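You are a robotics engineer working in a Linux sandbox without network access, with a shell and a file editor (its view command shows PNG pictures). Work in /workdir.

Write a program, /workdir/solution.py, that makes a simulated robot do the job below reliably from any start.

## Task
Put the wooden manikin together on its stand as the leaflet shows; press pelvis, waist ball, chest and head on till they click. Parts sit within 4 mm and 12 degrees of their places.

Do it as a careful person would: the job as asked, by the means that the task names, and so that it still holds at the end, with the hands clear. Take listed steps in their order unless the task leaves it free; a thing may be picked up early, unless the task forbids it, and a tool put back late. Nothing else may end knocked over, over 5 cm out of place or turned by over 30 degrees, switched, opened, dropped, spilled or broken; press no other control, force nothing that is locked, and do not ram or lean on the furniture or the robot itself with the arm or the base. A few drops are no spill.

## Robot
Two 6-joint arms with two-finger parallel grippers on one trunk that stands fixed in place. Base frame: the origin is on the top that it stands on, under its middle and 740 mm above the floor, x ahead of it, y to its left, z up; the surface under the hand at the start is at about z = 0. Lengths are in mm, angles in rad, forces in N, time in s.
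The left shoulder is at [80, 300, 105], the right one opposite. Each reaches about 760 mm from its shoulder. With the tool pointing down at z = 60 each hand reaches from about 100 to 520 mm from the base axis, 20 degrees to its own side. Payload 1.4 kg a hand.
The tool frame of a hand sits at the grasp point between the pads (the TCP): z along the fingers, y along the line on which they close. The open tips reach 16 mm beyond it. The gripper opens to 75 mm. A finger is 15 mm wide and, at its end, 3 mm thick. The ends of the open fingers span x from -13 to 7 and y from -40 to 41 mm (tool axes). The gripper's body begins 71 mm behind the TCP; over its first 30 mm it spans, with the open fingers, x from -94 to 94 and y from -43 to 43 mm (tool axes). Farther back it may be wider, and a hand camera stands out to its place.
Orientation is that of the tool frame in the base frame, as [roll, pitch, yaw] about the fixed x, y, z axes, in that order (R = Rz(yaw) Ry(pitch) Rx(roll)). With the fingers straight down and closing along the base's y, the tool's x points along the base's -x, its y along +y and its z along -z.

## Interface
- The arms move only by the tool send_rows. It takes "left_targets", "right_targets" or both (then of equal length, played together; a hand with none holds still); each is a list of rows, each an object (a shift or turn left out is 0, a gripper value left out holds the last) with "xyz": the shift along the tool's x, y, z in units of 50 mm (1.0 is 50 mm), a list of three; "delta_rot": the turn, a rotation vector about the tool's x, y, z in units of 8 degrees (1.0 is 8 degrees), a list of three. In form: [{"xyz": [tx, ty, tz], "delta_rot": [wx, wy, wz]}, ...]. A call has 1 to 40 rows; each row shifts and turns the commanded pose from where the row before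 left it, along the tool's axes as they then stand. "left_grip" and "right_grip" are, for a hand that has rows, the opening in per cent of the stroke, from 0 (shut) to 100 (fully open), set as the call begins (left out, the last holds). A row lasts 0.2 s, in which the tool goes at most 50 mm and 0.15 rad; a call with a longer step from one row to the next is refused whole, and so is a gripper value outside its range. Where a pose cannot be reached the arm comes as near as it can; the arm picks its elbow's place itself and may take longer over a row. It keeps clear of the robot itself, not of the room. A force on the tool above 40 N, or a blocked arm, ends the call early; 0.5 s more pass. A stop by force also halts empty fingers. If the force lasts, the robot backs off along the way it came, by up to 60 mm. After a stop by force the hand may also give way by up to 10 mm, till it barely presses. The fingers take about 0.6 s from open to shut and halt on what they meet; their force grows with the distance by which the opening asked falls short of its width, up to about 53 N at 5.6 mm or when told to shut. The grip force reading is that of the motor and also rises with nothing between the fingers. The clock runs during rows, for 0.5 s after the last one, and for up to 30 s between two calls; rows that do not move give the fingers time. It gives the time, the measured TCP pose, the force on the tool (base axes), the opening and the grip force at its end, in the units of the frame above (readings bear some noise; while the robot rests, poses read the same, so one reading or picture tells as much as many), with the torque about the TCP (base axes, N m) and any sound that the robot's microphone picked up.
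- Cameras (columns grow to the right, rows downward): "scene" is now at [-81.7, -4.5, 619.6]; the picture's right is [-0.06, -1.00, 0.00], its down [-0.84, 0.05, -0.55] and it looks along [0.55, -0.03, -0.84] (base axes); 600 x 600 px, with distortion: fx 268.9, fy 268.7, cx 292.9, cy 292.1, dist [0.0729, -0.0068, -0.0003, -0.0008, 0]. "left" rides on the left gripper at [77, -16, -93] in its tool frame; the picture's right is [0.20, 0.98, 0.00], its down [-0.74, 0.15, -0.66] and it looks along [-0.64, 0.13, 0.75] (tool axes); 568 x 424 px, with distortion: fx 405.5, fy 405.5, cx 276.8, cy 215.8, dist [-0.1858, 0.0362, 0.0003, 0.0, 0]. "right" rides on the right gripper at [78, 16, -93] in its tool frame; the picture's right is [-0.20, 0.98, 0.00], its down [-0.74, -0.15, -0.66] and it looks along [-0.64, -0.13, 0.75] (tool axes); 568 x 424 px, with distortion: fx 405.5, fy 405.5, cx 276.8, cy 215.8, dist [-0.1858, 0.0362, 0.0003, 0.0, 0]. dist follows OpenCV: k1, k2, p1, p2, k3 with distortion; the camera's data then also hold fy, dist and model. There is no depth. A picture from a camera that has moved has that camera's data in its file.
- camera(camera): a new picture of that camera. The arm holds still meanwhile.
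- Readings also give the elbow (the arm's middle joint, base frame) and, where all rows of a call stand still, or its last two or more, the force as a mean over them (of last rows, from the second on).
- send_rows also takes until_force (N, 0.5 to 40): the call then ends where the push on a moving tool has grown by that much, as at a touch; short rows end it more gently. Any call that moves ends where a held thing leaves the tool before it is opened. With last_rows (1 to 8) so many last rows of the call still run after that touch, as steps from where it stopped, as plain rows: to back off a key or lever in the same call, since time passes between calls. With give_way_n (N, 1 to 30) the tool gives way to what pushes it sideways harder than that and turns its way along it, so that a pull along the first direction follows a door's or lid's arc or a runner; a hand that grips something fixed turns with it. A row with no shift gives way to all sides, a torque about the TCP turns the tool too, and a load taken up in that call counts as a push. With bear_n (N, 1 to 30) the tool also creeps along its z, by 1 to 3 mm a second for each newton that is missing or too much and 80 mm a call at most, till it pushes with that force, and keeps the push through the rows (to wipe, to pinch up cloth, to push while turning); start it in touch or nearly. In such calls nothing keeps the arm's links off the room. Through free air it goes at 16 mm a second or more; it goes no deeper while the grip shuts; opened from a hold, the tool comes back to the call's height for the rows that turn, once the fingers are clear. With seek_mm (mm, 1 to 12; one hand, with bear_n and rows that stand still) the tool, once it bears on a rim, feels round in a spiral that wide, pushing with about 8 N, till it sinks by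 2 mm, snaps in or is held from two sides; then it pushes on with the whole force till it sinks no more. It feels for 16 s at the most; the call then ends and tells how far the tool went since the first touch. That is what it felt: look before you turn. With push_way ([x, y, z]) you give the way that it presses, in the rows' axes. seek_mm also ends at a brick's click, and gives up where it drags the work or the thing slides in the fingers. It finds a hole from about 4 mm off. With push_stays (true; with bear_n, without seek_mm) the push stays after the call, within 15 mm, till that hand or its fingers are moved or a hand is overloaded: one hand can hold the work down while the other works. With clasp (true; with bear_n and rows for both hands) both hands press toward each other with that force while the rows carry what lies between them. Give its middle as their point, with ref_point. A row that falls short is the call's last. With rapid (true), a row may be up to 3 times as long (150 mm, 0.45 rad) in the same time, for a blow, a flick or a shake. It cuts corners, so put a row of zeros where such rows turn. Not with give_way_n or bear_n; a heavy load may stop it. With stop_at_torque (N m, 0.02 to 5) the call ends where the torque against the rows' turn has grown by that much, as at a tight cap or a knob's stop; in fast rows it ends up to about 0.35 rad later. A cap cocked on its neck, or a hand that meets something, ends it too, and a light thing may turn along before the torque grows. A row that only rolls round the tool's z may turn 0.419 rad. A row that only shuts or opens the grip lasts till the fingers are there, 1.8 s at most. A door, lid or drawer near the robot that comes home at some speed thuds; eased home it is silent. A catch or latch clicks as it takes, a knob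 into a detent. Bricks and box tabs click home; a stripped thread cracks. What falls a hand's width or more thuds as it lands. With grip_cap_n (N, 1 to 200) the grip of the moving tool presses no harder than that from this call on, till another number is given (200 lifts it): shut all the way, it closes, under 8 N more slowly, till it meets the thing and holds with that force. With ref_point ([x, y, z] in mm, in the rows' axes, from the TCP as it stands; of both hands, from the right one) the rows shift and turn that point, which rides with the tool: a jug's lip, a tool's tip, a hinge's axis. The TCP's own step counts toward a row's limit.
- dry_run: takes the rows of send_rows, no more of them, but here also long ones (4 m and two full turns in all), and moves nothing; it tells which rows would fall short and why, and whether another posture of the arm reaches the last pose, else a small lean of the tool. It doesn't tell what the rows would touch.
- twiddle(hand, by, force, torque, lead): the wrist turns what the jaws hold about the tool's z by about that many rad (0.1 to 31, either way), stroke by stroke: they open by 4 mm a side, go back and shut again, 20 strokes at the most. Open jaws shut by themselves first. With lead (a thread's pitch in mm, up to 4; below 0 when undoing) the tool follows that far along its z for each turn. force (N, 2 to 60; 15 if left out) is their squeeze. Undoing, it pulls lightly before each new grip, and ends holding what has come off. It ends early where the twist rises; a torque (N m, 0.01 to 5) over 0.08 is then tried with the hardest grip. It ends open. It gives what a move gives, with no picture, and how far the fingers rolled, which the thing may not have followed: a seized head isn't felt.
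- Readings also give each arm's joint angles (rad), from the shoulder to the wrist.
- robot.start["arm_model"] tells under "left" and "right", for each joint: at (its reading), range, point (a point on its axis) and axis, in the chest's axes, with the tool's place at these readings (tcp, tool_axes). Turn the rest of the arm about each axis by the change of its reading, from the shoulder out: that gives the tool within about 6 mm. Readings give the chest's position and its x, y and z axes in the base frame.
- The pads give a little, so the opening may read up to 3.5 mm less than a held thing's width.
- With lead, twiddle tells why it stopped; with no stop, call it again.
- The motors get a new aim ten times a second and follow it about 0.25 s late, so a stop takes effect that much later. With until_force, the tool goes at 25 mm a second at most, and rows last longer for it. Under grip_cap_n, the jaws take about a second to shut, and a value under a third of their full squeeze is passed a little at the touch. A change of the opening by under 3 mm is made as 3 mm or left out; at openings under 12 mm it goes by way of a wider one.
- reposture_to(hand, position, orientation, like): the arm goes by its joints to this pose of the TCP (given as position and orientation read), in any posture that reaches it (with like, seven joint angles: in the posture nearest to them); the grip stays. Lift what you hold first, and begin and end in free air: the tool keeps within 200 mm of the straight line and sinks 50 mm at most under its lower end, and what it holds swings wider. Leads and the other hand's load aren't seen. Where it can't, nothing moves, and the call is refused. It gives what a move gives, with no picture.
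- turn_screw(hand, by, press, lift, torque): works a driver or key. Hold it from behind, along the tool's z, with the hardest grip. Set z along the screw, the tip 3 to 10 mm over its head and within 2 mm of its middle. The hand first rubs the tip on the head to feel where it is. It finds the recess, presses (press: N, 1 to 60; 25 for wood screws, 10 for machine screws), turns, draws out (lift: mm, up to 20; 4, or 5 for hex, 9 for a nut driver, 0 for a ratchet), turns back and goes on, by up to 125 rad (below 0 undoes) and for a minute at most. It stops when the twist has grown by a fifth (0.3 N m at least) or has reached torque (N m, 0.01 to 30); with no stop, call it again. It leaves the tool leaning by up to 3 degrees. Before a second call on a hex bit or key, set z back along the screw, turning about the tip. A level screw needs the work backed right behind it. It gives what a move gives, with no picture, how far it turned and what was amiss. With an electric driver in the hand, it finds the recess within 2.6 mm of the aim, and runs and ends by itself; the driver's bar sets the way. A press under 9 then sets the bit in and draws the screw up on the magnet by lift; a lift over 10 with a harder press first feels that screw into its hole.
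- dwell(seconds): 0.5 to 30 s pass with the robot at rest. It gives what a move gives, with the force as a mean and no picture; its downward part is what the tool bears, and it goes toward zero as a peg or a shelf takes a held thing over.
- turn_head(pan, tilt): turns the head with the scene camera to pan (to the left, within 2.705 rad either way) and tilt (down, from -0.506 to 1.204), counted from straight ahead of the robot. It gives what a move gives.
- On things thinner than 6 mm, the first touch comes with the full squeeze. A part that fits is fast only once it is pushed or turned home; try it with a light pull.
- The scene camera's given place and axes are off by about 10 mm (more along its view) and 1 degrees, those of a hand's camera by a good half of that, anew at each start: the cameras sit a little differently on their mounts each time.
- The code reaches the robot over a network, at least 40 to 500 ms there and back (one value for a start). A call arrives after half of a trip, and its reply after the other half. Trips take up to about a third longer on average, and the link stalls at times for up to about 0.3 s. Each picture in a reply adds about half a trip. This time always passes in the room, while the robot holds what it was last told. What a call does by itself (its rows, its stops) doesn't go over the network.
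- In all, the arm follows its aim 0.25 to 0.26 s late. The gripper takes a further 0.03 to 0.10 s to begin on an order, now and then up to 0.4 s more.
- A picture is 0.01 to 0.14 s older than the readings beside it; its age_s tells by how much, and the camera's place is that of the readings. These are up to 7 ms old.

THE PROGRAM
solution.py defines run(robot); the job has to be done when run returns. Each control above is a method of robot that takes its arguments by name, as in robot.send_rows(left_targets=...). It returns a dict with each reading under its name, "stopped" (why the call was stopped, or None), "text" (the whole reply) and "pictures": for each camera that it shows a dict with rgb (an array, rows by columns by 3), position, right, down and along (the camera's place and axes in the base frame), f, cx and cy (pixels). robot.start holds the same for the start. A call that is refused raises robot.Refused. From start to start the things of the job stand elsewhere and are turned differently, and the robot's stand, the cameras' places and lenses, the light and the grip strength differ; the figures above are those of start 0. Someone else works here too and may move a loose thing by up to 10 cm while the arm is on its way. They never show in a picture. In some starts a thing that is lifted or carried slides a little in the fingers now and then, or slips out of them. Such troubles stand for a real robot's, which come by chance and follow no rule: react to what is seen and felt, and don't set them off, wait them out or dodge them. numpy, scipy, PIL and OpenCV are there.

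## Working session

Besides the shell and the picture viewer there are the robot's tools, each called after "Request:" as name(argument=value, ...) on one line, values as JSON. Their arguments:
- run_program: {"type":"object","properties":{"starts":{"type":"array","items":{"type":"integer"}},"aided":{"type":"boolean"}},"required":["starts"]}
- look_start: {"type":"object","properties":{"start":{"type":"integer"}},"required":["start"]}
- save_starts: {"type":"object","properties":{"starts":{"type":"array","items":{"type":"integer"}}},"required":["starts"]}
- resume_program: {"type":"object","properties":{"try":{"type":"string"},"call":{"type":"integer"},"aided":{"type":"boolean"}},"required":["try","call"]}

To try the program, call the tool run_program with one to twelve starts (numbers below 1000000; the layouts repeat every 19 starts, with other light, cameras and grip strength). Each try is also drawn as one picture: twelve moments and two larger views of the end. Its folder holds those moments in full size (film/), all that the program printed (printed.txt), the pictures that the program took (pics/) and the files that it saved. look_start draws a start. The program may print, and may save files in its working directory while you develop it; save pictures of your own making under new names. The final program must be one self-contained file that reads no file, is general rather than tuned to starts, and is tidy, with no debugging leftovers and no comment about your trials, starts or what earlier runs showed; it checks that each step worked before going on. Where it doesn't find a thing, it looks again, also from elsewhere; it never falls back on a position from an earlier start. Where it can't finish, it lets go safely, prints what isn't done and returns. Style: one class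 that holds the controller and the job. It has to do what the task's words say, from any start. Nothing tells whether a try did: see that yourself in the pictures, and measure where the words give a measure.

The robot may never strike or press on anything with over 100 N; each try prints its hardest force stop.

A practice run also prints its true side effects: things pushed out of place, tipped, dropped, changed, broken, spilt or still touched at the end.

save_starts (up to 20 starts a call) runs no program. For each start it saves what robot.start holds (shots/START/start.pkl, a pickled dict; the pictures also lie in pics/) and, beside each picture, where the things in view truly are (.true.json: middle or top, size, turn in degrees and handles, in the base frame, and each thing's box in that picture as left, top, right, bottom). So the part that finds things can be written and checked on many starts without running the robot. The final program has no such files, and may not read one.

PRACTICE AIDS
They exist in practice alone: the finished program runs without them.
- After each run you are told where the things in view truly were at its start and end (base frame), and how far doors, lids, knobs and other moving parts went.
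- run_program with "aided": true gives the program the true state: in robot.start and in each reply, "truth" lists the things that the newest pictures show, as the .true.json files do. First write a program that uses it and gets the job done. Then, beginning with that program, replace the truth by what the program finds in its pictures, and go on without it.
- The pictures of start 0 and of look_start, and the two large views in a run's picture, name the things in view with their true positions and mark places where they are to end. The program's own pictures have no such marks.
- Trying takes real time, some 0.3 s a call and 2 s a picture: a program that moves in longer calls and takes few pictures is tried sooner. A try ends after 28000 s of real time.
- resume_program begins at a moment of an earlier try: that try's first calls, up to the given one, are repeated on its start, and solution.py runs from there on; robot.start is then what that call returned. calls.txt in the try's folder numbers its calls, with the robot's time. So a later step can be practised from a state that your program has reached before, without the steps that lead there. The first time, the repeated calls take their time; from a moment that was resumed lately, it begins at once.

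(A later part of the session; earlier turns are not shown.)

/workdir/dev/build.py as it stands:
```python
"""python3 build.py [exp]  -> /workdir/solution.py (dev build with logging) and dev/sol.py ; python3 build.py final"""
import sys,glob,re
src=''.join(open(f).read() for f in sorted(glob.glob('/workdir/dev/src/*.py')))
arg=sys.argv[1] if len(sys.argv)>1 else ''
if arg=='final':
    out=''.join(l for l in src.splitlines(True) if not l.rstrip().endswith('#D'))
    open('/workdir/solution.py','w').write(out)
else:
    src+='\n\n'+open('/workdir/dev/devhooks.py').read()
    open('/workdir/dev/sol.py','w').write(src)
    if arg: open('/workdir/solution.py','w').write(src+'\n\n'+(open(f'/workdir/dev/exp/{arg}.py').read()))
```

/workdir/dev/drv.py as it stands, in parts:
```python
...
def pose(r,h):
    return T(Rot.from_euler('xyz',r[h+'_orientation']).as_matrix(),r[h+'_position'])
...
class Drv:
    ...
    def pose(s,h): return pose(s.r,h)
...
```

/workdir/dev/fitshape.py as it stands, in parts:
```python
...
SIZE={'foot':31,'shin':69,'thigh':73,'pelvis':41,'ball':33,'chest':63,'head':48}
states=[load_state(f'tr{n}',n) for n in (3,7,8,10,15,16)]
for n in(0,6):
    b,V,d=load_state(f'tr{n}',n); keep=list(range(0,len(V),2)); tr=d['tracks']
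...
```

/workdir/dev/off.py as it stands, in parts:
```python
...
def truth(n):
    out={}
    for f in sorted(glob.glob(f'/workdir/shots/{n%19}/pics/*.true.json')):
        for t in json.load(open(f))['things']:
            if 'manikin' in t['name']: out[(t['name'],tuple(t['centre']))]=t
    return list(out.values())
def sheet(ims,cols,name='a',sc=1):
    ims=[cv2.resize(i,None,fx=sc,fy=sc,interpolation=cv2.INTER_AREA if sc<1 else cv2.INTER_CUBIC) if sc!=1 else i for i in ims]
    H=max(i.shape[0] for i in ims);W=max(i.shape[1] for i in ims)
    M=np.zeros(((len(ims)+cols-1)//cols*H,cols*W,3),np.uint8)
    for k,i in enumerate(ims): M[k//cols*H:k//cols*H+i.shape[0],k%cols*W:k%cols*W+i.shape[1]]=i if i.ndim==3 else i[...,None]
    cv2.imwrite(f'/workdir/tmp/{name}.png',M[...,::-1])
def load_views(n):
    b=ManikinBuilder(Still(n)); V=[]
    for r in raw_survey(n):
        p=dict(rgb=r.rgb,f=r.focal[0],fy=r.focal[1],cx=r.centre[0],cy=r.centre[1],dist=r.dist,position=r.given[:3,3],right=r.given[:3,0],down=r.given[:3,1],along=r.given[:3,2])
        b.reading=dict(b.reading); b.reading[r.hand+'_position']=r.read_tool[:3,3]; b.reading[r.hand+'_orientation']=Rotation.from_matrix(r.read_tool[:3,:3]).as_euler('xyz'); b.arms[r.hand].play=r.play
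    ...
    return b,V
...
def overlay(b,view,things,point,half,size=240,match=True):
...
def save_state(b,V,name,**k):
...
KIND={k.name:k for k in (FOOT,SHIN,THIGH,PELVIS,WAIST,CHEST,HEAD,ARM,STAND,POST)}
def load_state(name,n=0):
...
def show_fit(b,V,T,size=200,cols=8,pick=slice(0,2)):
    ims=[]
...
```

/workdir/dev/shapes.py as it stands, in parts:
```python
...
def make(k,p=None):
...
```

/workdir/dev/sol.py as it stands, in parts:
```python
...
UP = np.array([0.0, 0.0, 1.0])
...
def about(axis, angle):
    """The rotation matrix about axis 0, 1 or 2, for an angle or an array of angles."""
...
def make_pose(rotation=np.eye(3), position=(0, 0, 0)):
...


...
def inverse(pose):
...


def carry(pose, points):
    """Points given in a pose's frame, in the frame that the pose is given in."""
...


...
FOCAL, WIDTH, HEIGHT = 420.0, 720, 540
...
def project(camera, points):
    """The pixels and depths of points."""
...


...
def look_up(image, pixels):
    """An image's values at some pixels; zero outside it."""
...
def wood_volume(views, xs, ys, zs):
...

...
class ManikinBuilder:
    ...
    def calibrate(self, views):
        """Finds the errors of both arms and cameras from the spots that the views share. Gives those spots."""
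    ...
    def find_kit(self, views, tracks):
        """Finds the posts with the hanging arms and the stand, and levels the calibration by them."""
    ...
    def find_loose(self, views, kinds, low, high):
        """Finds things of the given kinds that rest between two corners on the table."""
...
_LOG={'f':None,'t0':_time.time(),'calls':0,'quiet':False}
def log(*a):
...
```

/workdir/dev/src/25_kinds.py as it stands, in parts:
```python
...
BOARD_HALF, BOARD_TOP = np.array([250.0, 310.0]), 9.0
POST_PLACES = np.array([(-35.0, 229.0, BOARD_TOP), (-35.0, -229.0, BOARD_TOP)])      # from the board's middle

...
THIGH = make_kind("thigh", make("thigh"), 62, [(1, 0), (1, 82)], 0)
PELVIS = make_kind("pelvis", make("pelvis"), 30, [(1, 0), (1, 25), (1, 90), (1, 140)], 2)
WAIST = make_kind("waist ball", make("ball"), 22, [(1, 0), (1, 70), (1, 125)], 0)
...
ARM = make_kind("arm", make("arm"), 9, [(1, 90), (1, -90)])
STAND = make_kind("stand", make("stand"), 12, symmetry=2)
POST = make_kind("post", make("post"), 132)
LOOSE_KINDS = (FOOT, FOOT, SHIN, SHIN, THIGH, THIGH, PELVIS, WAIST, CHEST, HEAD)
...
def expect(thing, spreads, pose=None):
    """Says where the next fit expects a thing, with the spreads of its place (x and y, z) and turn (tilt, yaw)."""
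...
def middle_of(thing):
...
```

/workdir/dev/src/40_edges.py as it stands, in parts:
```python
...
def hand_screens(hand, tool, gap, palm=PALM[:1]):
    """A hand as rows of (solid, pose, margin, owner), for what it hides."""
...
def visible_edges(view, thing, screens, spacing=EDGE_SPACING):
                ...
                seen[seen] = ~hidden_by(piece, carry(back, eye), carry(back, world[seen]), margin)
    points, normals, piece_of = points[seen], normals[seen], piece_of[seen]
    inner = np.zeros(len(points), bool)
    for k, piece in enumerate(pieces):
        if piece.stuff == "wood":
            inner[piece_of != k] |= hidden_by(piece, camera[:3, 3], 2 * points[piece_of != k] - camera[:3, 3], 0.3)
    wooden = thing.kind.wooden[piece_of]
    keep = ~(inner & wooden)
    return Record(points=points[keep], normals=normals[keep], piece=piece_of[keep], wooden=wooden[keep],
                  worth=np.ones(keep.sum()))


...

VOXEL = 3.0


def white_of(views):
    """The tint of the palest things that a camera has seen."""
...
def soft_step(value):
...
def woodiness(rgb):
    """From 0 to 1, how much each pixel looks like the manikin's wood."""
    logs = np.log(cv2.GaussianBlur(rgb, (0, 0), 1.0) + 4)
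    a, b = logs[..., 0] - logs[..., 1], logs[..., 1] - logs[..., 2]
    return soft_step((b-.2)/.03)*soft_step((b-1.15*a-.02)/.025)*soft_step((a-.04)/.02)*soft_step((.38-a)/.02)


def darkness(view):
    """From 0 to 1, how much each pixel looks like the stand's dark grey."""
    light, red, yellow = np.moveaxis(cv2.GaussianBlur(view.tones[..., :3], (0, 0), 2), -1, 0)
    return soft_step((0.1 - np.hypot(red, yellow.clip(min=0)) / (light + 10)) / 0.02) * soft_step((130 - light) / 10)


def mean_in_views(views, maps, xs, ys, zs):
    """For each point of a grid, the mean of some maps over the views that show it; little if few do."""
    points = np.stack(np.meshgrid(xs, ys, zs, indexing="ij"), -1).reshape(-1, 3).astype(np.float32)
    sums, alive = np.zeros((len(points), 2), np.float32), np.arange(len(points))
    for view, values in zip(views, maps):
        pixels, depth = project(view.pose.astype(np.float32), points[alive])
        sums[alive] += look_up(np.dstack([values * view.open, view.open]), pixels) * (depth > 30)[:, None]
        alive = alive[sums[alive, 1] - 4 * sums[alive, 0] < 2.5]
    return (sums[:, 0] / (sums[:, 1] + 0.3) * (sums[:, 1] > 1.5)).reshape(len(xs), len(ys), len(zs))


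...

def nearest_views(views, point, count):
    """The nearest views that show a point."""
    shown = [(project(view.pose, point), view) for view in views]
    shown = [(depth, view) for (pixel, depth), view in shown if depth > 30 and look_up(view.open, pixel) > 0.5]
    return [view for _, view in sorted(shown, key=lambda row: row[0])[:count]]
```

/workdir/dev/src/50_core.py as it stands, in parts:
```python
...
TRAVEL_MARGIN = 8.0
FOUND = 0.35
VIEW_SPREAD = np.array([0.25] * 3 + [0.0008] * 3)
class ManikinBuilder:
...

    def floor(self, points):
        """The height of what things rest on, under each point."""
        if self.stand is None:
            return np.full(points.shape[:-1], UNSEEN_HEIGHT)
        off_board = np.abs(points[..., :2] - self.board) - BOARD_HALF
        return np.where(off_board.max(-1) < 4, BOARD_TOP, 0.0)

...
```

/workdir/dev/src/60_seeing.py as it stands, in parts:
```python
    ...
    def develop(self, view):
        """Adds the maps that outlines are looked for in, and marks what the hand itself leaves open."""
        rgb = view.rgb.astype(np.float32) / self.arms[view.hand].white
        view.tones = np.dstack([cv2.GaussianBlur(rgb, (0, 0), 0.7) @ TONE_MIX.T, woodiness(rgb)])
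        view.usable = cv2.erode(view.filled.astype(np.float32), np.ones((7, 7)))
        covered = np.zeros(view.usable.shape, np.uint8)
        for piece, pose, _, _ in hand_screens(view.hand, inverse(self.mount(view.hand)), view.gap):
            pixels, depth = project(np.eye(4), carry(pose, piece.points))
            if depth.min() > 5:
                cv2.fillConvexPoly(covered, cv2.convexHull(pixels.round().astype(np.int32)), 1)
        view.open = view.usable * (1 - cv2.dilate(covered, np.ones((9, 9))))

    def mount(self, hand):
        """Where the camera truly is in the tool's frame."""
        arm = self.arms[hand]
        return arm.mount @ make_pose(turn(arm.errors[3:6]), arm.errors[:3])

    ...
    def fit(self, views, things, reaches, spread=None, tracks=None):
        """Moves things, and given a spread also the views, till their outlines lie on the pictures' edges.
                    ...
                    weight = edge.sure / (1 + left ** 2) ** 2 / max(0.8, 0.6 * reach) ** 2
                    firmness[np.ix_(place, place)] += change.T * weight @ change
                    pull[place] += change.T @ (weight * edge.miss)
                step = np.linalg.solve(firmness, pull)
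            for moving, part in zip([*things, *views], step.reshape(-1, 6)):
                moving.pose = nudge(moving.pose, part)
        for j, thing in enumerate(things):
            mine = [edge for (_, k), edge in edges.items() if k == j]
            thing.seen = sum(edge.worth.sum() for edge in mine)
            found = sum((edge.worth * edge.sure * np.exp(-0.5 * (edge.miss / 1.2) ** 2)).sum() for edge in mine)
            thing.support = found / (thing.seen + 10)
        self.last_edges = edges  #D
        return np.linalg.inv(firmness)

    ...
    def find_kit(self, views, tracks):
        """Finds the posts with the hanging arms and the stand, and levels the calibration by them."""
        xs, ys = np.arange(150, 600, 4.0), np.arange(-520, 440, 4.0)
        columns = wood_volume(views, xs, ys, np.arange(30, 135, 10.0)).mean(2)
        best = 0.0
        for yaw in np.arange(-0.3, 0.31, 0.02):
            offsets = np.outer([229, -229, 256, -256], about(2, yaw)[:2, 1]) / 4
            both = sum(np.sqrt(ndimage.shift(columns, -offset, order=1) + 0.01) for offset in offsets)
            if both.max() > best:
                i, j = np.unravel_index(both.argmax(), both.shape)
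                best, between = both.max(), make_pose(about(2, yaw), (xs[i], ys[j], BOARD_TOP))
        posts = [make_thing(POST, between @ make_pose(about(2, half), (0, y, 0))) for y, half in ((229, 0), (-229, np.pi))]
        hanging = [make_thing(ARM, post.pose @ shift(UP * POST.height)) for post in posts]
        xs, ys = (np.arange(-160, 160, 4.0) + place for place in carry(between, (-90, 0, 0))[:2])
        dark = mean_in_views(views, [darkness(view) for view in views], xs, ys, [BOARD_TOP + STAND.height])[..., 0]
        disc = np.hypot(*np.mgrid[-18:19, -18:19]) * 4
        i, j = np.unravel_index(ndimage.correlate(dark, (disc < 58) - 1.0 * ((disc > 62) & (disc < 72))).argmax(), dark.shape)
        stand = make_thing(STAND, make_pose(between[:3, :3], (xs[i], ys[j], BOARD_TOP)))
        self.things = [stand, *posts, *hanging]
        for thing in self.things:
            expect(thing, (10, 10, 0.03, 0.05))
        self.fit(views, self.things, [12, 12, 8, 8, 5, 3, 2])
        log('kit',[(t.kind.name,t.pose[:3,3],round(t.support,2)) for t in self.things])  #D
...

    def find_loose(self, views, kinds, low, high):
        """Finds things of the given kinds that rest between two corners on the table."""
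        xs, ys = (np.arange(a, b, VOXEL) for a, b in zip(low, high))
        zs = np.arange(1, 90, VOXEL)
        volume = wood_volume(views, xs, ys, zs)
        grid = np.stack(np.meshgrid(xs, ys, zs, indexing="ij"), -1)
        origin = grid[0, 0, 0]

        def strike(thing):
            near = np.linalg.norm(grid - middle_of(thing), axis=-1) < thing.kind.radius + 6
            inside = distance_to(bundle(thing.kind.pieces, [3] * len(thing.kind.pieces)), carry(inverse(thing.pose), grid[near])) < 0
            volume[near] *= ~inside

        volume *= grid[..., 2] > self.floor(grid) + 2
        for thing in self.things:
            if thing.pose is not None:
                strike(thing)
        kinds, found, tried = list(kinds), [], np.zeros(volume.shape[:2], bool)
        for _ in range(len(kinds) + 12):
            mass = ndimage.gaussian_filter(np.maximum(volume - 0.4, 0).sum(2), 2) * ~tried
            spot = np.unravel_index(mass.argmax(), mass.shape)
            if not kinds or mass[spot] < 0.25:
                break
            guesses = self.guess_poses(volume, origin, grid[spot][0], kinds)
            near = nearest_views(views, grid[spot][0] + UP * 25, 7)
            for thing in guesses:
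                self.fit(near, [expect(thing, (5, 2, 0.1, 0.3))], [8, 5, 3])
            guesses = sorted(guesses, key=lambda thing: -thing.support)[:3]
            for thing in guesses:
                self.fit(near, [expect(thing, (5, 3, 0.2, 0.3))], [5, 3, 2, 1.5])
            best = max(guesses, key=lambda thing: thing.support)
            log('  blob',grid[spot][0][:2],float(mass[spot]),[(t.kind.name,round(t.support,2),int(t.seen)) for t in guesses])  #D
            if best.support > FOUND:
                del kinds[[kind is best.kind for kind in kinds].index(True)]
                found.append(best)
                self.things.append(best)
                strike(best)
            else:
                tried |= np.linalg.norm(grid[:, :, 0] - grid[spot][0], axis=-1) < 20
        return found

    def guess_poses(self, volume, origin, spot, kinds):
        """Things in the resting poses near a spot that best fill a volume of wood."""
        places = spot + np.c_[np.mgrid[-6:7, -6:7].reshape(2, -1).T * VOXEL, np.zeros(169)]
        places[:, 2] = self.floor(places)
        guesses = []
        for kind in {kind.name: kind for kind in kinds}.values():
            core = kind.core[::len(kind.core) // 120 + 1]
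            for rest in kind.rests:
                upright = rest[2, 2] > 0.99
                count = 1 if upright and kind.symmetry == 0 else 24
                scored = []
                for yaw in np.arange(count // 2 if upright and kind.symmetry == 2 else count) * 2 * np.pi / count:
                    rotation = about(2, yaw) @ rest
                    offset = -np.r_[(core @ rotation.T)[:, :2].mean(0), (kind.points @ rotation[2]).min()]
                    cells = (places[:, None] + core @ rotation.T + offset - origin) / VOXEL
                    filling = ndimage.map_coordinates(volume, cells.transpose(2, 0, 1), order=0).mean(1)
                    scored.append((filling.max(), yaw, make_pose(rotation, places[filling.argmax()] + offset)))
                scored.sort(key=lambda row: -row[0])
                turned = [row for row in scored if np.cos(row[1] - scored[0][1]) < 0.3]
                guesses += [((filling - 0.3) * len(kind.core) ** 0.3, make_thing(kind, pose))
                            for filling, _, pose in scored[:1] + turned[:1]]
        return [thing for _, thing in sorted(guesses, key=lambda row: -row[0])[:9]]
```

```bash
cd /workdir/dev; python3 - <<'E'
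s=open('src/40_edges.py').read()
i=s.index("    logs = np.log(cv2.GaussianBlur(rgb, (0, 0), 1.0) + 4)"); j=s.index("def darkness")
s=s[:i]+'''    red, green, blue = np.moveaxis(np.log(cv2.GaussianBlur(rgb, (0, 0), 1.0) + 4), -1, 0)
    colour = np.dstack([red - green, green - blue, green - 4.7])
    return soft_step(colour @ WOOD_BOUNDS[:, :3].T + WOOD_BOUNDS[:, 3]).prod(2)


'''+s[j:]
s=s.replace("VOXEL = 3.0\n","""VOXEL = 3.0
# Planes that bound the wood's colour in (log red/green, log green/blue, log brightness).
WOOD_BOUNDS = np.array([[-3, 63, 6, -10.2], [-70, 94, 4.6, -6.1], [40, 18, 1.4, -2.4], [-55, 26, -0.8, 9.6]], np.float32)
""")
open('src/40_edges.py','w').write(s)
s=open('src/25_kinds.py').read()
s=s.replace('make("stand"), 12','make("stand"), 18').replace('make("pelvis"), 30','make("pelvis"), 31')
open('src/25_kinds.py','w').write(s)
s=open('fitshape.py').read().replace("load_state(f'tr{n}',n) for n in (3,7,8,10,15,16)]","load_state(f'sh{n}',n) for n in (3,7,8,10,15,16,0,6)]").replace("for n in(0,6):","for n in():")
open('fitshape.py','w').write(s)
E
python3 build.py; python3 fitshape.py 4 | tail -22 | head -13; python3 - <<'E'
from off import *
b,V,d=load_state('sh0',0); b2,V2,d2=load_state('sh6',6)
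ims=[]
for b,V,js in((b,V,(0,3,5,6,11,13,14)),(b2,V2,(0,4,5,7,11,13,12))):
    for j in js:
        t=b.things[j]; c=middle_of(t); r=t.kind.radius*1.05
        if j==0: c=carry(t.pose,(0,0,25)); r=40
        ims.append(overlay(b,nearest_views(V,c,3)[1],b.things,c,r,310))
sheet(ims,5)
E
```

```text
{'foot': 0.68, 'shin': 0.68, 'thigh': 0.73, 'pelvis': 0.84, 'ball': 0.74, 'chest': 0.84, 'head': 0.8, 'arm': 0.63, 'stand': 0.68, 'post': 0.5}
{'foot': 0.68, 'shin': 0.68, 'thigh': 0.73, 'pelvis': 0.84, 'ball': 0.74, 'chest': 0.83, 'head': 0.8, 'arm': 0.65, 'stand': 0.68, 'post': 0.5}
{'foot': 0.68, 'shin': 0.68, 'thigh': 0.73, 'pelvis': 0.84, 'ball': 0.74, 'chest': 0.83, 'head': 0.8, 'arm': 0.66, 'stand': 0.68, 'post': 0.5}
P={'foot':dict(heel=11.78,toe=33.41,w=9.27,rt=8.07,rh=5.52,t=10.1,ch=0.73,bz=15.63,br=7.72,top=20.1,pr=2.18,pl=10.89),
'shin':dict(r0=6.42,r1=7.3,r2=8.47,r3=9.47,r4=10.38,r5=10.13,r6=8.69,e=47.52,bz=52.59,br=8.7,top=58.17,pr=2.25,pl=10.83),
'thigh':dict(r0=7.75,r1=9.55,r2=10.76,r3=11.95,r4=13.1,r5=12.96,r6=11.02,e=52.0,bz=55.34,br=10.42,top=62.08,pr=2.29,pl=10.9),
'pelvis':dict(a0=14.28,a1=17.67,a2=19.14,a3=18.94,a4=17.6,a5=14.71,a6=11.67,b0=25.7,b1=28.69,b2=30.73,b3=30.66,b4=28.47,b5=24.01,b6=19.41,pw=2.75,top=31.15,pr=2.29,pl=9.86),
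'ball':dict(bz=11.39,br=15.03,top=22.22,pr=2.29,pl=10.79),
'chest':dict(a0=12.0,a1=14.99,a2=16.67,a3=18.48,a4=19.18,a5=19.37,a6=17.78,b0=19.12,b1=23.49,b2=26.24,b3=29.13,b4=30.33,b5=31.31,b6=28.91,pw=2.75,top=51.85,pr=1.2,pl=11.14,hy=22.06,hw=3.12),
'head':dict(n=7.57,nz=9.87,r0=8.08,r1=11.6,r2=13.84,r3=15.41,r4=15.83,r5=14.58,r6=11.44,r7=6.44,top=48.0),
'arm':dict(bx=5.42,b0=2.98,bh=7.49,sy=24.99,sz=-0.54,sr=9.32,u0=7.33,u1=8.33,u2=7.36,u3=5.69,ez=-56.04,er=6.39,f0=5.8,f1=6.84,f2=5.22,f3=4.17,fz=-98.97,hx=7.58,hy=4.24,end=-122.33,lean=0.053),
'stand':dict(R=59.83,t=17.82,ch=3.89,rr=1.84,top=168.64,py=19.05,pw=2.78,ph=8.03,rx=-0.09,px=-0.18),
'post':dict(wx=7.76,wy=7.8,h=134.01)}Traceback (most recent call last):
  File "<stdin>", line 8, in <module>
IndexError: list index out of range
```

View /workdir/tmp/a.png

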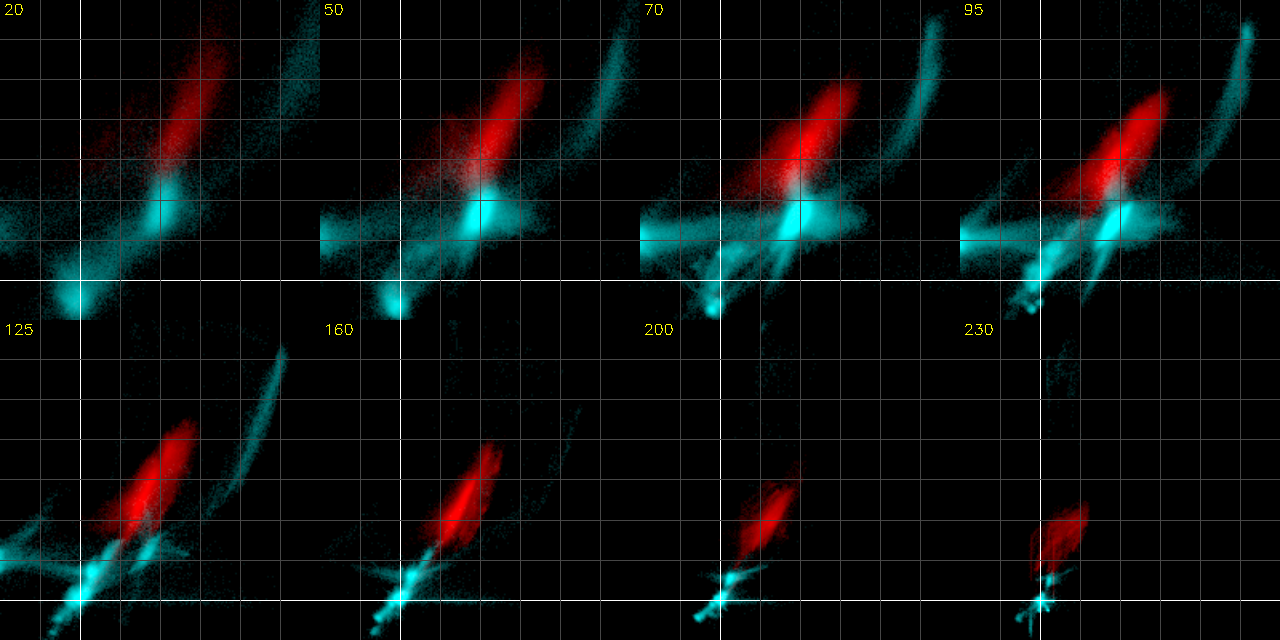

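```bash
cd /workdir/dev; python3 - <<'E'
s=open('src/25_kinds.py').read()
s=s.replace('make("post"), 132','make("post"), 134').replace('make("pelvis"), 31','make("pelvis"), 30.5')
open('src/25_kinds.py','w').write(s)
E
cat >> off.py <<'E'
def compare(b,n):
    T=truth(n); A=[t['centre'] for t in T if t['name']=='manikin arm']; sx,sy=np.mean(A,0)[:2]-[90,5]
    T=[t for t in T if t['name'][8:] in KIND and t['name'][8:] not in('arm','stand')]
    F=[t for t in b.things if t.kind.name not in('arm','stand','post')]
    G=make_pose(position=np.r_[b.things[0].pose[:2,3]-[sx,sy],0]); pairs=[]
    for t in T:
        c=[f for f in F if f.kind.name==t['name'][8:] and np.linalg.norm(middle_of(f)-carry(G,t['centre']))<20]
        if c: pairs.append((t,c[0]))
        else: print('   MISSED',t['name'],t['centre'],t['tilt'])
    for f in F:
        if not any(f is p[1] for p in pairs): print('   EXTRA',f.kind.name,middle_of(f),f.support)
    S=np.array([t['centre'] for t,_ in pairs]);D=np.array([middle_of(f) for _,f in pairs]); a=S[:,:2]-S[:,:2].mean(0);d=D[:,:2]-D[:,:2].mean(0)
    yaw=np.arctan2((a[:,0]*d[:,1]-a[:,1]*d[:,0]).sum(),(a*d).sum()); E=np.c_[d-a@about(2,yaw)[:2,:2].T,D[:,2]-S[:,2]]
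    tilt=np.array([np.degrees(np.arccos(f.pose[2,2]))-t['tilt'] for t,f in pairs])
    print(n,len(pairs),'of',len(T),'max err',np.abs(E).max(0),'tilt',tilt.round(0),'support',np.array([f.support for _,f in pairs]))
E
cat > t5.py <<'E'
from off import *
sol._LOG['quiet']=len(sys.argv)>2
for n in map(int,sys.argv[1:]):
    b,V=load_views(n)
    t=time.time(); tr=b.calibrate(V); t1=time.time(); b.find_kit(V,tr); t2=time.time()
    save_state(b,V,f'kit{n}',tracks=tr)
    F=b.find_loose(V,LOOSE_KINDS,(40,-540),(620,440)); print(n,round(t1-t),round(t2-t1),round(time.time()-t2),len(F)); compare(b,n)
    save_state(b,V,f'all{n}',tracks=tr)
show_fit(b,V,b.things)
E
export OMP_NUM_THREADS=1 OPENBLAS_NUM_THREADS=1; python3 build.py; rm -f ../tmp/a.png; (python3 t5.py 3 7 8 > ../tmp/o1.txt 2>&1 &  python3 t5.py 10 15 16 > ../tmp/o2.txt 2>&1; wait); cat ../tmp/o1.txt ../tmp/o2.txt
```

```text
3 6 1 10 10
   MISSED manikin foot [435.0, 82.0, 25.0] 0
   EXTRA foot [209.11 -53.15  11.92] 0.4021171938384185
3 9 of 10 max err [ 1.08  0.99 18.75] tilt [  0.  -0.   0.   0.   0. 173.  11.   0.   4.] support [0.52 0.83 0.63 0.79 0.63 0.86 0.91 0.85 0.83]
7 6 2 9 10
   MISSED manikin foot [482.0, 209.0, 25.0] 0
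   MISSED manikin foot [298.0, 260.0, 25.0] 0
   MISSED manikin waist ball [351.0, 63.0, 26.0] 0
   EXTRA waist ball [ 160.73 -140.8    19.75] 0.39735428365487074
   EXTRA foot [ 184.73 -139.87    5.49] 0.680718186920569
   EXTRA foot [ 136.52 -165.82   20.65] 0.3920659183690433
7 7 of 10 max err [ 9.82  5.1  18.37] tilt [  0.   0.   0.  12. 163.   0.   1.] support [0.68 0.82 0.63 0.39 0.82 0.85 0.71]
8 6 2 10 8
   MISSED manikin shin [196.0, -129.0, 44.0] 0
   MISSED manikin foot [259.0, 225.0, 24.0] 24
   MISSED manikin waist ball [178.0, 2.0, 26.0] 0
   EXTRA shin [ 386.3  -313.35   43.3 ] 0.38354232773467856
8 7 of 10 max err [ 0.36  1.37 18.11] tilt [168.   0.   0.   0.   0.  -0.   0.] support [0.68 0.67 0.65 0.73 0.83 0.86 0.84]
10 5 1 9 10
   MISSED manikin foot [451.0, 132.0, 25.0] 0
   MISSED manikin foot [228.0, 285.0, 25.0] 0
   MISSED manikin shin [176.0, -42.0, 11.0] 82
   EXTRA foot [169.57 -48.12   3.38] 0.569767268887876
   EXTRA foot [179.96 -32.69   9.42] 0.6180462711403918
   EXTRA shin [450.09 122.53  16.99] 0.4234530986804697
10 7 of 10 max err [ 2.82  2.14 17.89] tilt [  1.   0.   0. 161. 137.  -1.  -1.] support [0.51 0.69 0.67 0.82 0.8  0.86 0.91]
15 6 2 11 8
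   MISSED manikin foot [310.0, 150.0, 25.0] 0
   MISSED manikin foot [421.0, 202.0, 10.0] 90
15 8 of 10 max err [7.96 6.63 4.38] tilt [ 0.  0.  0.  0.  1.  0. -0. 32.] support [0.66 0.84 0.81 0.74 0.88 0.74 0.9  0.52]
16 5 2 10 10
   MISSED manikin foot [230.0, 254.0, 10.0] 90
   EXTRA foot [ 460.14 -108.4    14.05] 0.4663086966567147
16 9 of 10 max err [ 2.    1.67 18.28] tilt [163.   0.   0.   0.   0.   0.   2.  -1.   2.] support [0.6  0.77 0.65 0.69 0.66 0.87 0.75 0.79 0.87]
```

```bash
cd /workdir/dev; cat > t10.py <<'E'
from off import *
ims=[]
for n in (7,8):
    b,V,d=load_state(f'kit{n}',n)
    xs,ys=np.arange(40,620,3.),np.arange(-540,440,3.); vol=wood_volume(V,xs,ys,np.arange(1,90,3.))
    cnt=sum(look_up(v.open,project(v.pose,np.stack(np.meshgrid(xs,ys,[15.],indexing='ij'),-1))[0])[...,0] for v in V)
    ims+=[(np.dstack([vol.max(2),np.maximum(vol-.4,0).sum(2)/4,cnt/10*.5]).clip(0,1)*255).astype(np.uint8)[::-1,::-1]]
    if n==7: b.find_loose(V,LOOSE_KINDS,(40,-540),(620,440))
sheet(ims,2,sc=2.4)
E
rm -f ../tmp/a.png; python3 t10.py | sed 's/np.float64//g; s/array//g' | cut -c1-150
```

```text
  blob [ 133. -144.] 10.05739688873291 [('pelvis', (0.82), 248), ('pelvis', (0.7), 286), ('pelvis', (0.78), 285)]
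  blob [ 511. -294.] 9.130762100219727 [('chest', (0.85), 327), ('chest', (0.44), 314), ('chest', (0.41), 368)]
  blob [130.  -3.] 8.426790237426758 [('thigh', (0.82), 178), ('waist ball', (0.42), 165), ('waist ball', (0.41), 168)]
  blob [ 136. -141.] 7.28321647644043 [('waist ball', (0.4), 195), ('waist ball', (0.35), 194), ('waist ball', (0.27), 168)]
  blob [ 133. -141.] 7.216534614562988 [('head', (0.34), 21), ('head', (0.32), 136), ('head', (0.3), 206)]
  blob [ 445. -285.] 7.167084693908691 [('foot', (0.07), 79), ('thigh', (0.14), 73), ('shin', (0.11), 64)]
  blob [400. 177.] 6.4394073486328125 [('shin', (0.63), 222), ('thigh', (0.29), 236), ('foot', (0.26), 204)]
  blob [241. -93.] 6.354957580566406 [('shin', (0.68), 236), ('foot', (0.25), 267), ('foot', (0.29), 252)]
  blob [448. 216.] 5.840360641479492 [('thigh', (0.16), 170), ('thigh', (0.11), 59), ('head', (0.1), 110)]
  blob [ 451. -408.] 5.241352081298828 [('head', (0.71), 165), ('head', (0.57), 172), ('head', (0.35), 165)]
  blob [ 187. -138.] 4.996858596801758 [('foot', (0.68), 189), ('foot', (0.56), 164), ('foot', (0.62), 209)]
  blob [ 499. -288.] 4.476819038391113 [('foot', (0.33), 66), ('thigh', (0.16), 153), ('foot', (0.34), 99)]
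  blob [ 142. -159.] 4.156850337982178 [('foot', (0.33), 96), ('foot', (0.32), 43), ('foot', (0.39), 62)]
  blob [ 550. -204.] 3.980816125869751 [('thigh', (0.2), 242), ('thigh', (0.08), 219), ('thigh', (0.06), 228)]
  blob [ 175. -126.] 3.851137161254883 [('thigh', (0.39), 150), ('thigh', (0.22), 99), ('thigh', (0.21), 175)]
```

View /workdir/tmp/a.png

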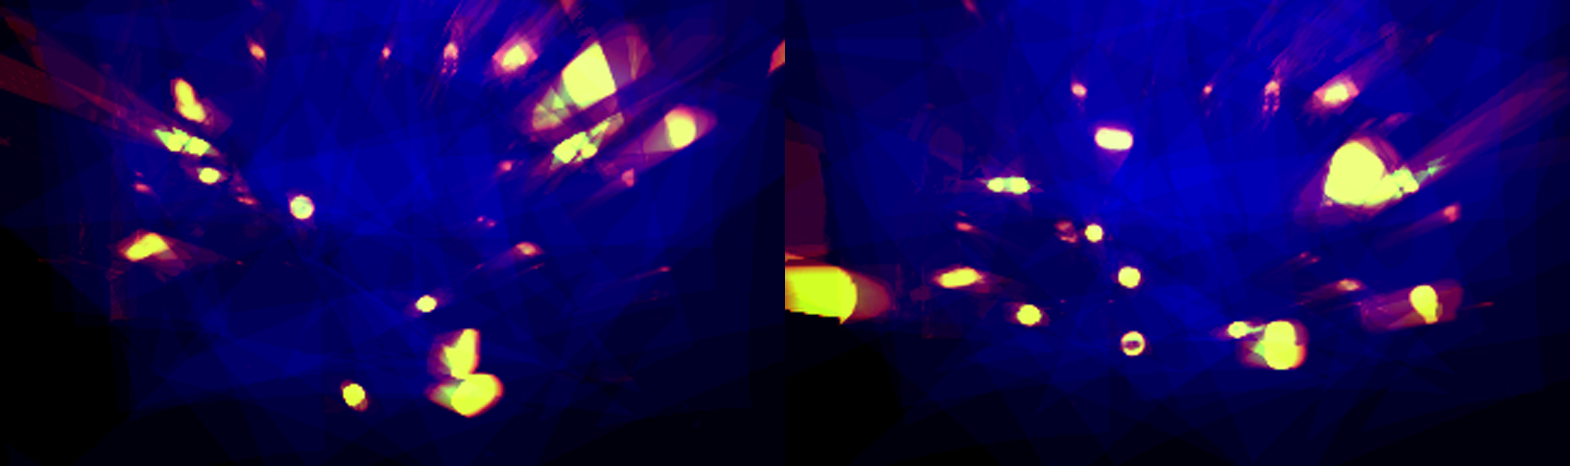

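```bash
cd /workdir/dev; python3 - <<'E'
s=open('src/40_edges.py').read()
i=s.index("def mean_in_views"); j=s.index("def nearest_views")
s=s[:i]+'''def make_grid(xs, ys, zs):
    return np.stack(np.meshgrid(xs, ys, zs, indexing="ij"), -1).astype(np.float32)


def covered_by(camera, placed, grow):
    """The pixels that some (solid, pose) cover, and those within some pixels of them."""
    covered = np.zeros((HEIGHT, WIDTH), np.uint8)
    for piece, pose in placed:
        pixels, depth = project(camera, carry(pose, piece.points))
        if depth.min() > 5:
            cv2.fillConvexPoly(covered, cv2.convexHull(pixels.round().astype(np.int32)), 1)
    return cv2.dilate(covered, np.ones((2 * grow + 1,) * 2))


def mean_in_views(views, maps, masks, grid):
    """For each point, the mean of some maps over the views that show it; zero if fewer than two do."""
    points = grid.reshape(-1, 3)
    sums, alive = np.zeros((len(points), 2), np.float32), np.arange(len(points))
    for view, values, mask in zip(views, maps, masks):
        if len(alive):
            pixels, depth = project(view.pose.astype(np.float32), points[alive])
            sums[alive] += look_up(cv2.merge([values * mask, mask]), pixels) * (depth > 30)[:, None]
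            alive = alive[sums[alive, 1] - 4 * sums[alive, 0] < 2.5]
    return (sums[:, 0] / (sums[:, 1] + 0.3) * (sums[:, 1] > 1.5)).reshape(grid.shape[:-1])


def wood_volume(views, masks, grid):
    return mean_in_views(views, [view.tones[..., 3] for view in views], masks, grid) ** 2


'''+s[j:]
s=s.replace("""wooden=wooden[keep],
                  worth=np.ones(keep.sum()))""","wooden=wooden[keep])")
open('src/40_edges.py','w').write(s)
s=open('src/60_seeing.py').read()
i=s.index("        covered = np.zeros(view.usable.shape"); j=s.index("    def mount(")
s=s[:i]+'''        own_hand = hand_screens(view.hand, inverse(self.mount(view.hand)), view.gap)
        view.open = view.usable * (1 - covered_by(np.eye(4), [row[:2] for row in own_hand], 4))

'''+s[j:]
s=s.replace("wood_volume(views, xs, ys, np.arange(30, 135, 10.0))","wood_volume(views, masks, make_grid(xs, ys, np.arange(30, 135, 10.0)))")
s=s.replace("        xs, ys = np.arange(150, 600, 4.0), np.arange(-520, 440, 4.0)\n","        xs, ys, masks = np.arange(150, 600, 4.0), np.arange(-520, 440, 4.0), [view.open for view in views]\n")
s=s.replace("mean_in_views(views, [darkness(view) for view in views], xs, ys, [BOARD_TOP + STAND.height])[..., 0]","mean_in_views(views, map(darkness, views), masks, make_grid(xs, ys, [BOARD_TOP + STAND.height]))[..., 0]")
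s=s.replace("""            thing.seen = sum(edge.worth.sum() for edge in mine)
            found = sum((edge.worth * edge.sure""","""            thing.seen = sum(len(edge.miss) for edge in mine)
            found = sum((edge.sure""")
i=s.index("    def find_loose("); j=s.index("    def guess_poses(")
s=s[:i]+'''    def find_loose(self, views, kinds, low, high):
        """Finds things of the given kinds that rest between two corners on the table.

        Gives them, and the places of the wood that could not be made out.
        """
        grid = make_grid(*(np.arange(a, b, VOXEL) for a, b in zip((*low, 1), (*high, 90))))
        behind_leaflet = (np.abs(grid[..., 1] - self.board[1]) < LEAFLET_HALF) & \\
            (grid[..., 0] - self.board[0] > LEAFLET_FOOT + LEAFLET_LEAN * grid[..., 2] - 12)
        alive = (grid[..., 2] > self.floor(grid) + 2) & ~behind_leaflet
        volume, masks = np.zeros(alive.shape, np.float32), [view.open for view in views]
        kinds, found, unclear, explained = list(kinds), [], [], [thing for thing in self.things if thing.pose is not None]
        untried = np.ones(alive.shape[:2])
        for _ in range(len(kinds) + 10):
            if explained or not volume.any():
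                placed = [(piece, thing.pose) for thing in explained for piece in thing.kind.pieces if piece.stuff != "black"]
                masks = [mask * (1 - covered_by(view.pose, placed, 3)) for view, mask in zip(views, masks)]
                volume[alive] = wood_volume(views, masks, grid[alive])
                alive, explained = volume > 0.1, []
            mass = ndimage.gaussian_filter(np.maximum(volume - 0.4, 0).sum(2), 2) * untried
            if not kinds or mass.max() < 0.3:
                break
            spot = grid[np.unravel_index(mass.argmax(), mass.shape)][0]
            best = self.best_fit(nearest_views(views, spot + UP * 20, 7), self.guess_poses(volume, grid[0, 0, 0], spot, kinds))
            log('  blob',spot[:2],float(mass.max()),best.kind.name,float(best.support),best.seen)  #D
            if best.support > FOUND:
                del kinds[[kind is best.kind for kind in kinds].index(True)]
                self.things.append(best)
                found.append(best)
                explained.append(best)
            else:
                untried *= np.linalg.norm(grid[:, :, 0] - spot, axis=-1) > 20
                unclear.append(spot)
        return found, unclear

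    def best_fit(self, views, guesses):
        """Of some things that are guessed to rest at about the same place, the one that fits best."""
        def evidence(thing):
            points = carry(thing.pose, thing.kind.rough_skin)
            sunk, afloat = -(points[:, 2] - self.floor(points, -4)).min(), (points[:, 2] - self.floor(points)).min()
            thing.support -= 0.05 * max(sunk - 2, afloat - 4, 0)
            return (thing.support - 0.35) * np.sqrt(thing.seen)

        for thing in guesses:
            self.fit(views, [expect(thing, (5, 2, 0.1, 0.3))], [8, 5, 3])
        guesses = sorted(guesses, key=evidence)[-4:]
        for thing in guesses:
            self.fit(views, [expect(thing, (5, 3, 0.2, 0.3))], [5, 3, 2, 1.5])
        return max(guesses, key=evidence)

'''+s[j:]
s=s.replace("np.mgrid[-6:7, -6:7].reshape(2, -1).T * VOXEL, np.zeros(169)]","np.mgrid[-7:8, -7:8].reshape(2, -1).T * VOXEL, np.zeros(225)]").replace("places[:, 2] = self.floor(places)","places[:, 2] = self.floor(places, 0)")
s=s.replace("key=lambda row: -row[0])[:9]]","key=lambda row: -row[0])[:12]]")
open('src/60_seeing.py','w').write(s)
s=open('src/50_core.py').read()
s=s.replace('''    def floor(self, points):
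        """The height of what things rest on, under each point."""''','''    def floor(self, points, grow=4.0):
        """The height of what things rest on under each point, with the board taken as somewhat larger."""''').replace("off_board.max(-1) < 4","off_board.max(-1) < grow").replace("FOUND = 0.35","FOUND = 0.48")
open('src/50_core.py','w').write(s)
s=open('src/25_kinds.py').read()
s=s.replace("POST_PLACES = np.array([(-35.0, 229.0, BOARD_TOP), (-35.0, -229.0, BOARD_TOP)])      # from the board's middle","LEAFLET_FOOT, LEAFLET_LEAN, LEAFLET_HALF = 43.0, 0.73, 212.0          # its face: x = foot + lean * z, from the board's middle")
open('src/25_kinds.py','w').write(s)
E
sed -i 's/F=b.find_loose/F,U=b.find_loose/; s/len(F));/len(F),len(U));/' t5.py
export OMP_NUM_THREADS=1 OPENBLAS_NUM_THREADS=1; python3 build.py; rm -f ../tmp/a.png; (python3 t5.py 3 7 8 > ../tmp/o1.txt 2>&1 &  python3 t5.py 10 15 16 > ../tmp/o2.txt 2>&1; wait); cat ../tmp/o1.txt ../tmp/o2.txt
```

```text
3 6 2 9 10 1
3 10 of 10 max err [1.11 0.91 1.82] tilt [ 0.  0. -0.  0.  0.  0.  1. 10.  0.  4.] support [0.64 0.53 0.82 0.63 0.79 0.62 0.85 0.91 0.85 0.83]
7 6 1 7 10 0
7 10 of 10 max err [0.87 0.71 1.95] tilt [ 1.  0.  0.  1.  0. -4.  2.  0.  0.  1.] support [0.58 0.68 0.82 0.6  0.63 0.83 0.78 0.74 0.85 0.72]
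8 6 1 10 9 11
   MISSED manikin waist ball [178.0, 2.0, 26.0] 0
8 9 of 10 max err [ 1.45  2.43 14.13] tilt [156.   0.   0. -10.   0.   0.   0.  -0.   0.] support [0.53 0.74 0.67 0.59 0.65 0.73 0.83 0.86 0.84]
10 6 1 8 10 1
10 10 of 10 max err [0.53 0.52 2.07] tilt [ 0.  1.  0.  0.  0.  0.  0.  2. -1. -1.] support [0.69 0.51 0.7  0.64 0.72 0.67 0.79 0.76 0.86 0.91]
15 6 1 10 9 11
   MISSED manikin foot [421.0, 202.0, 10.0] 90
15 9 of 10 max err [0.36 0.52 2.27] tilt [ 2.  0.  0.  0.  0.  1.  0. -0.  0.] support [0.65 0.66 0.85 0.81 0.74 0.86 0.74 0.9  0.79]
16 4 1 10 8 12
   MISSED manikin foot [465.0, 101.0, 25.0] 0
   MISSED manikin foot [230.0, 254.0, 10.0] 90
16 8 of 10 max err [0.45 0.74 1.25] tilt [ 0.  0.  0.  0.  0.  2. -1.  2.] support [0.77 0.65 0.69 0.66 0.87 0.75 0.8  0.87]
```

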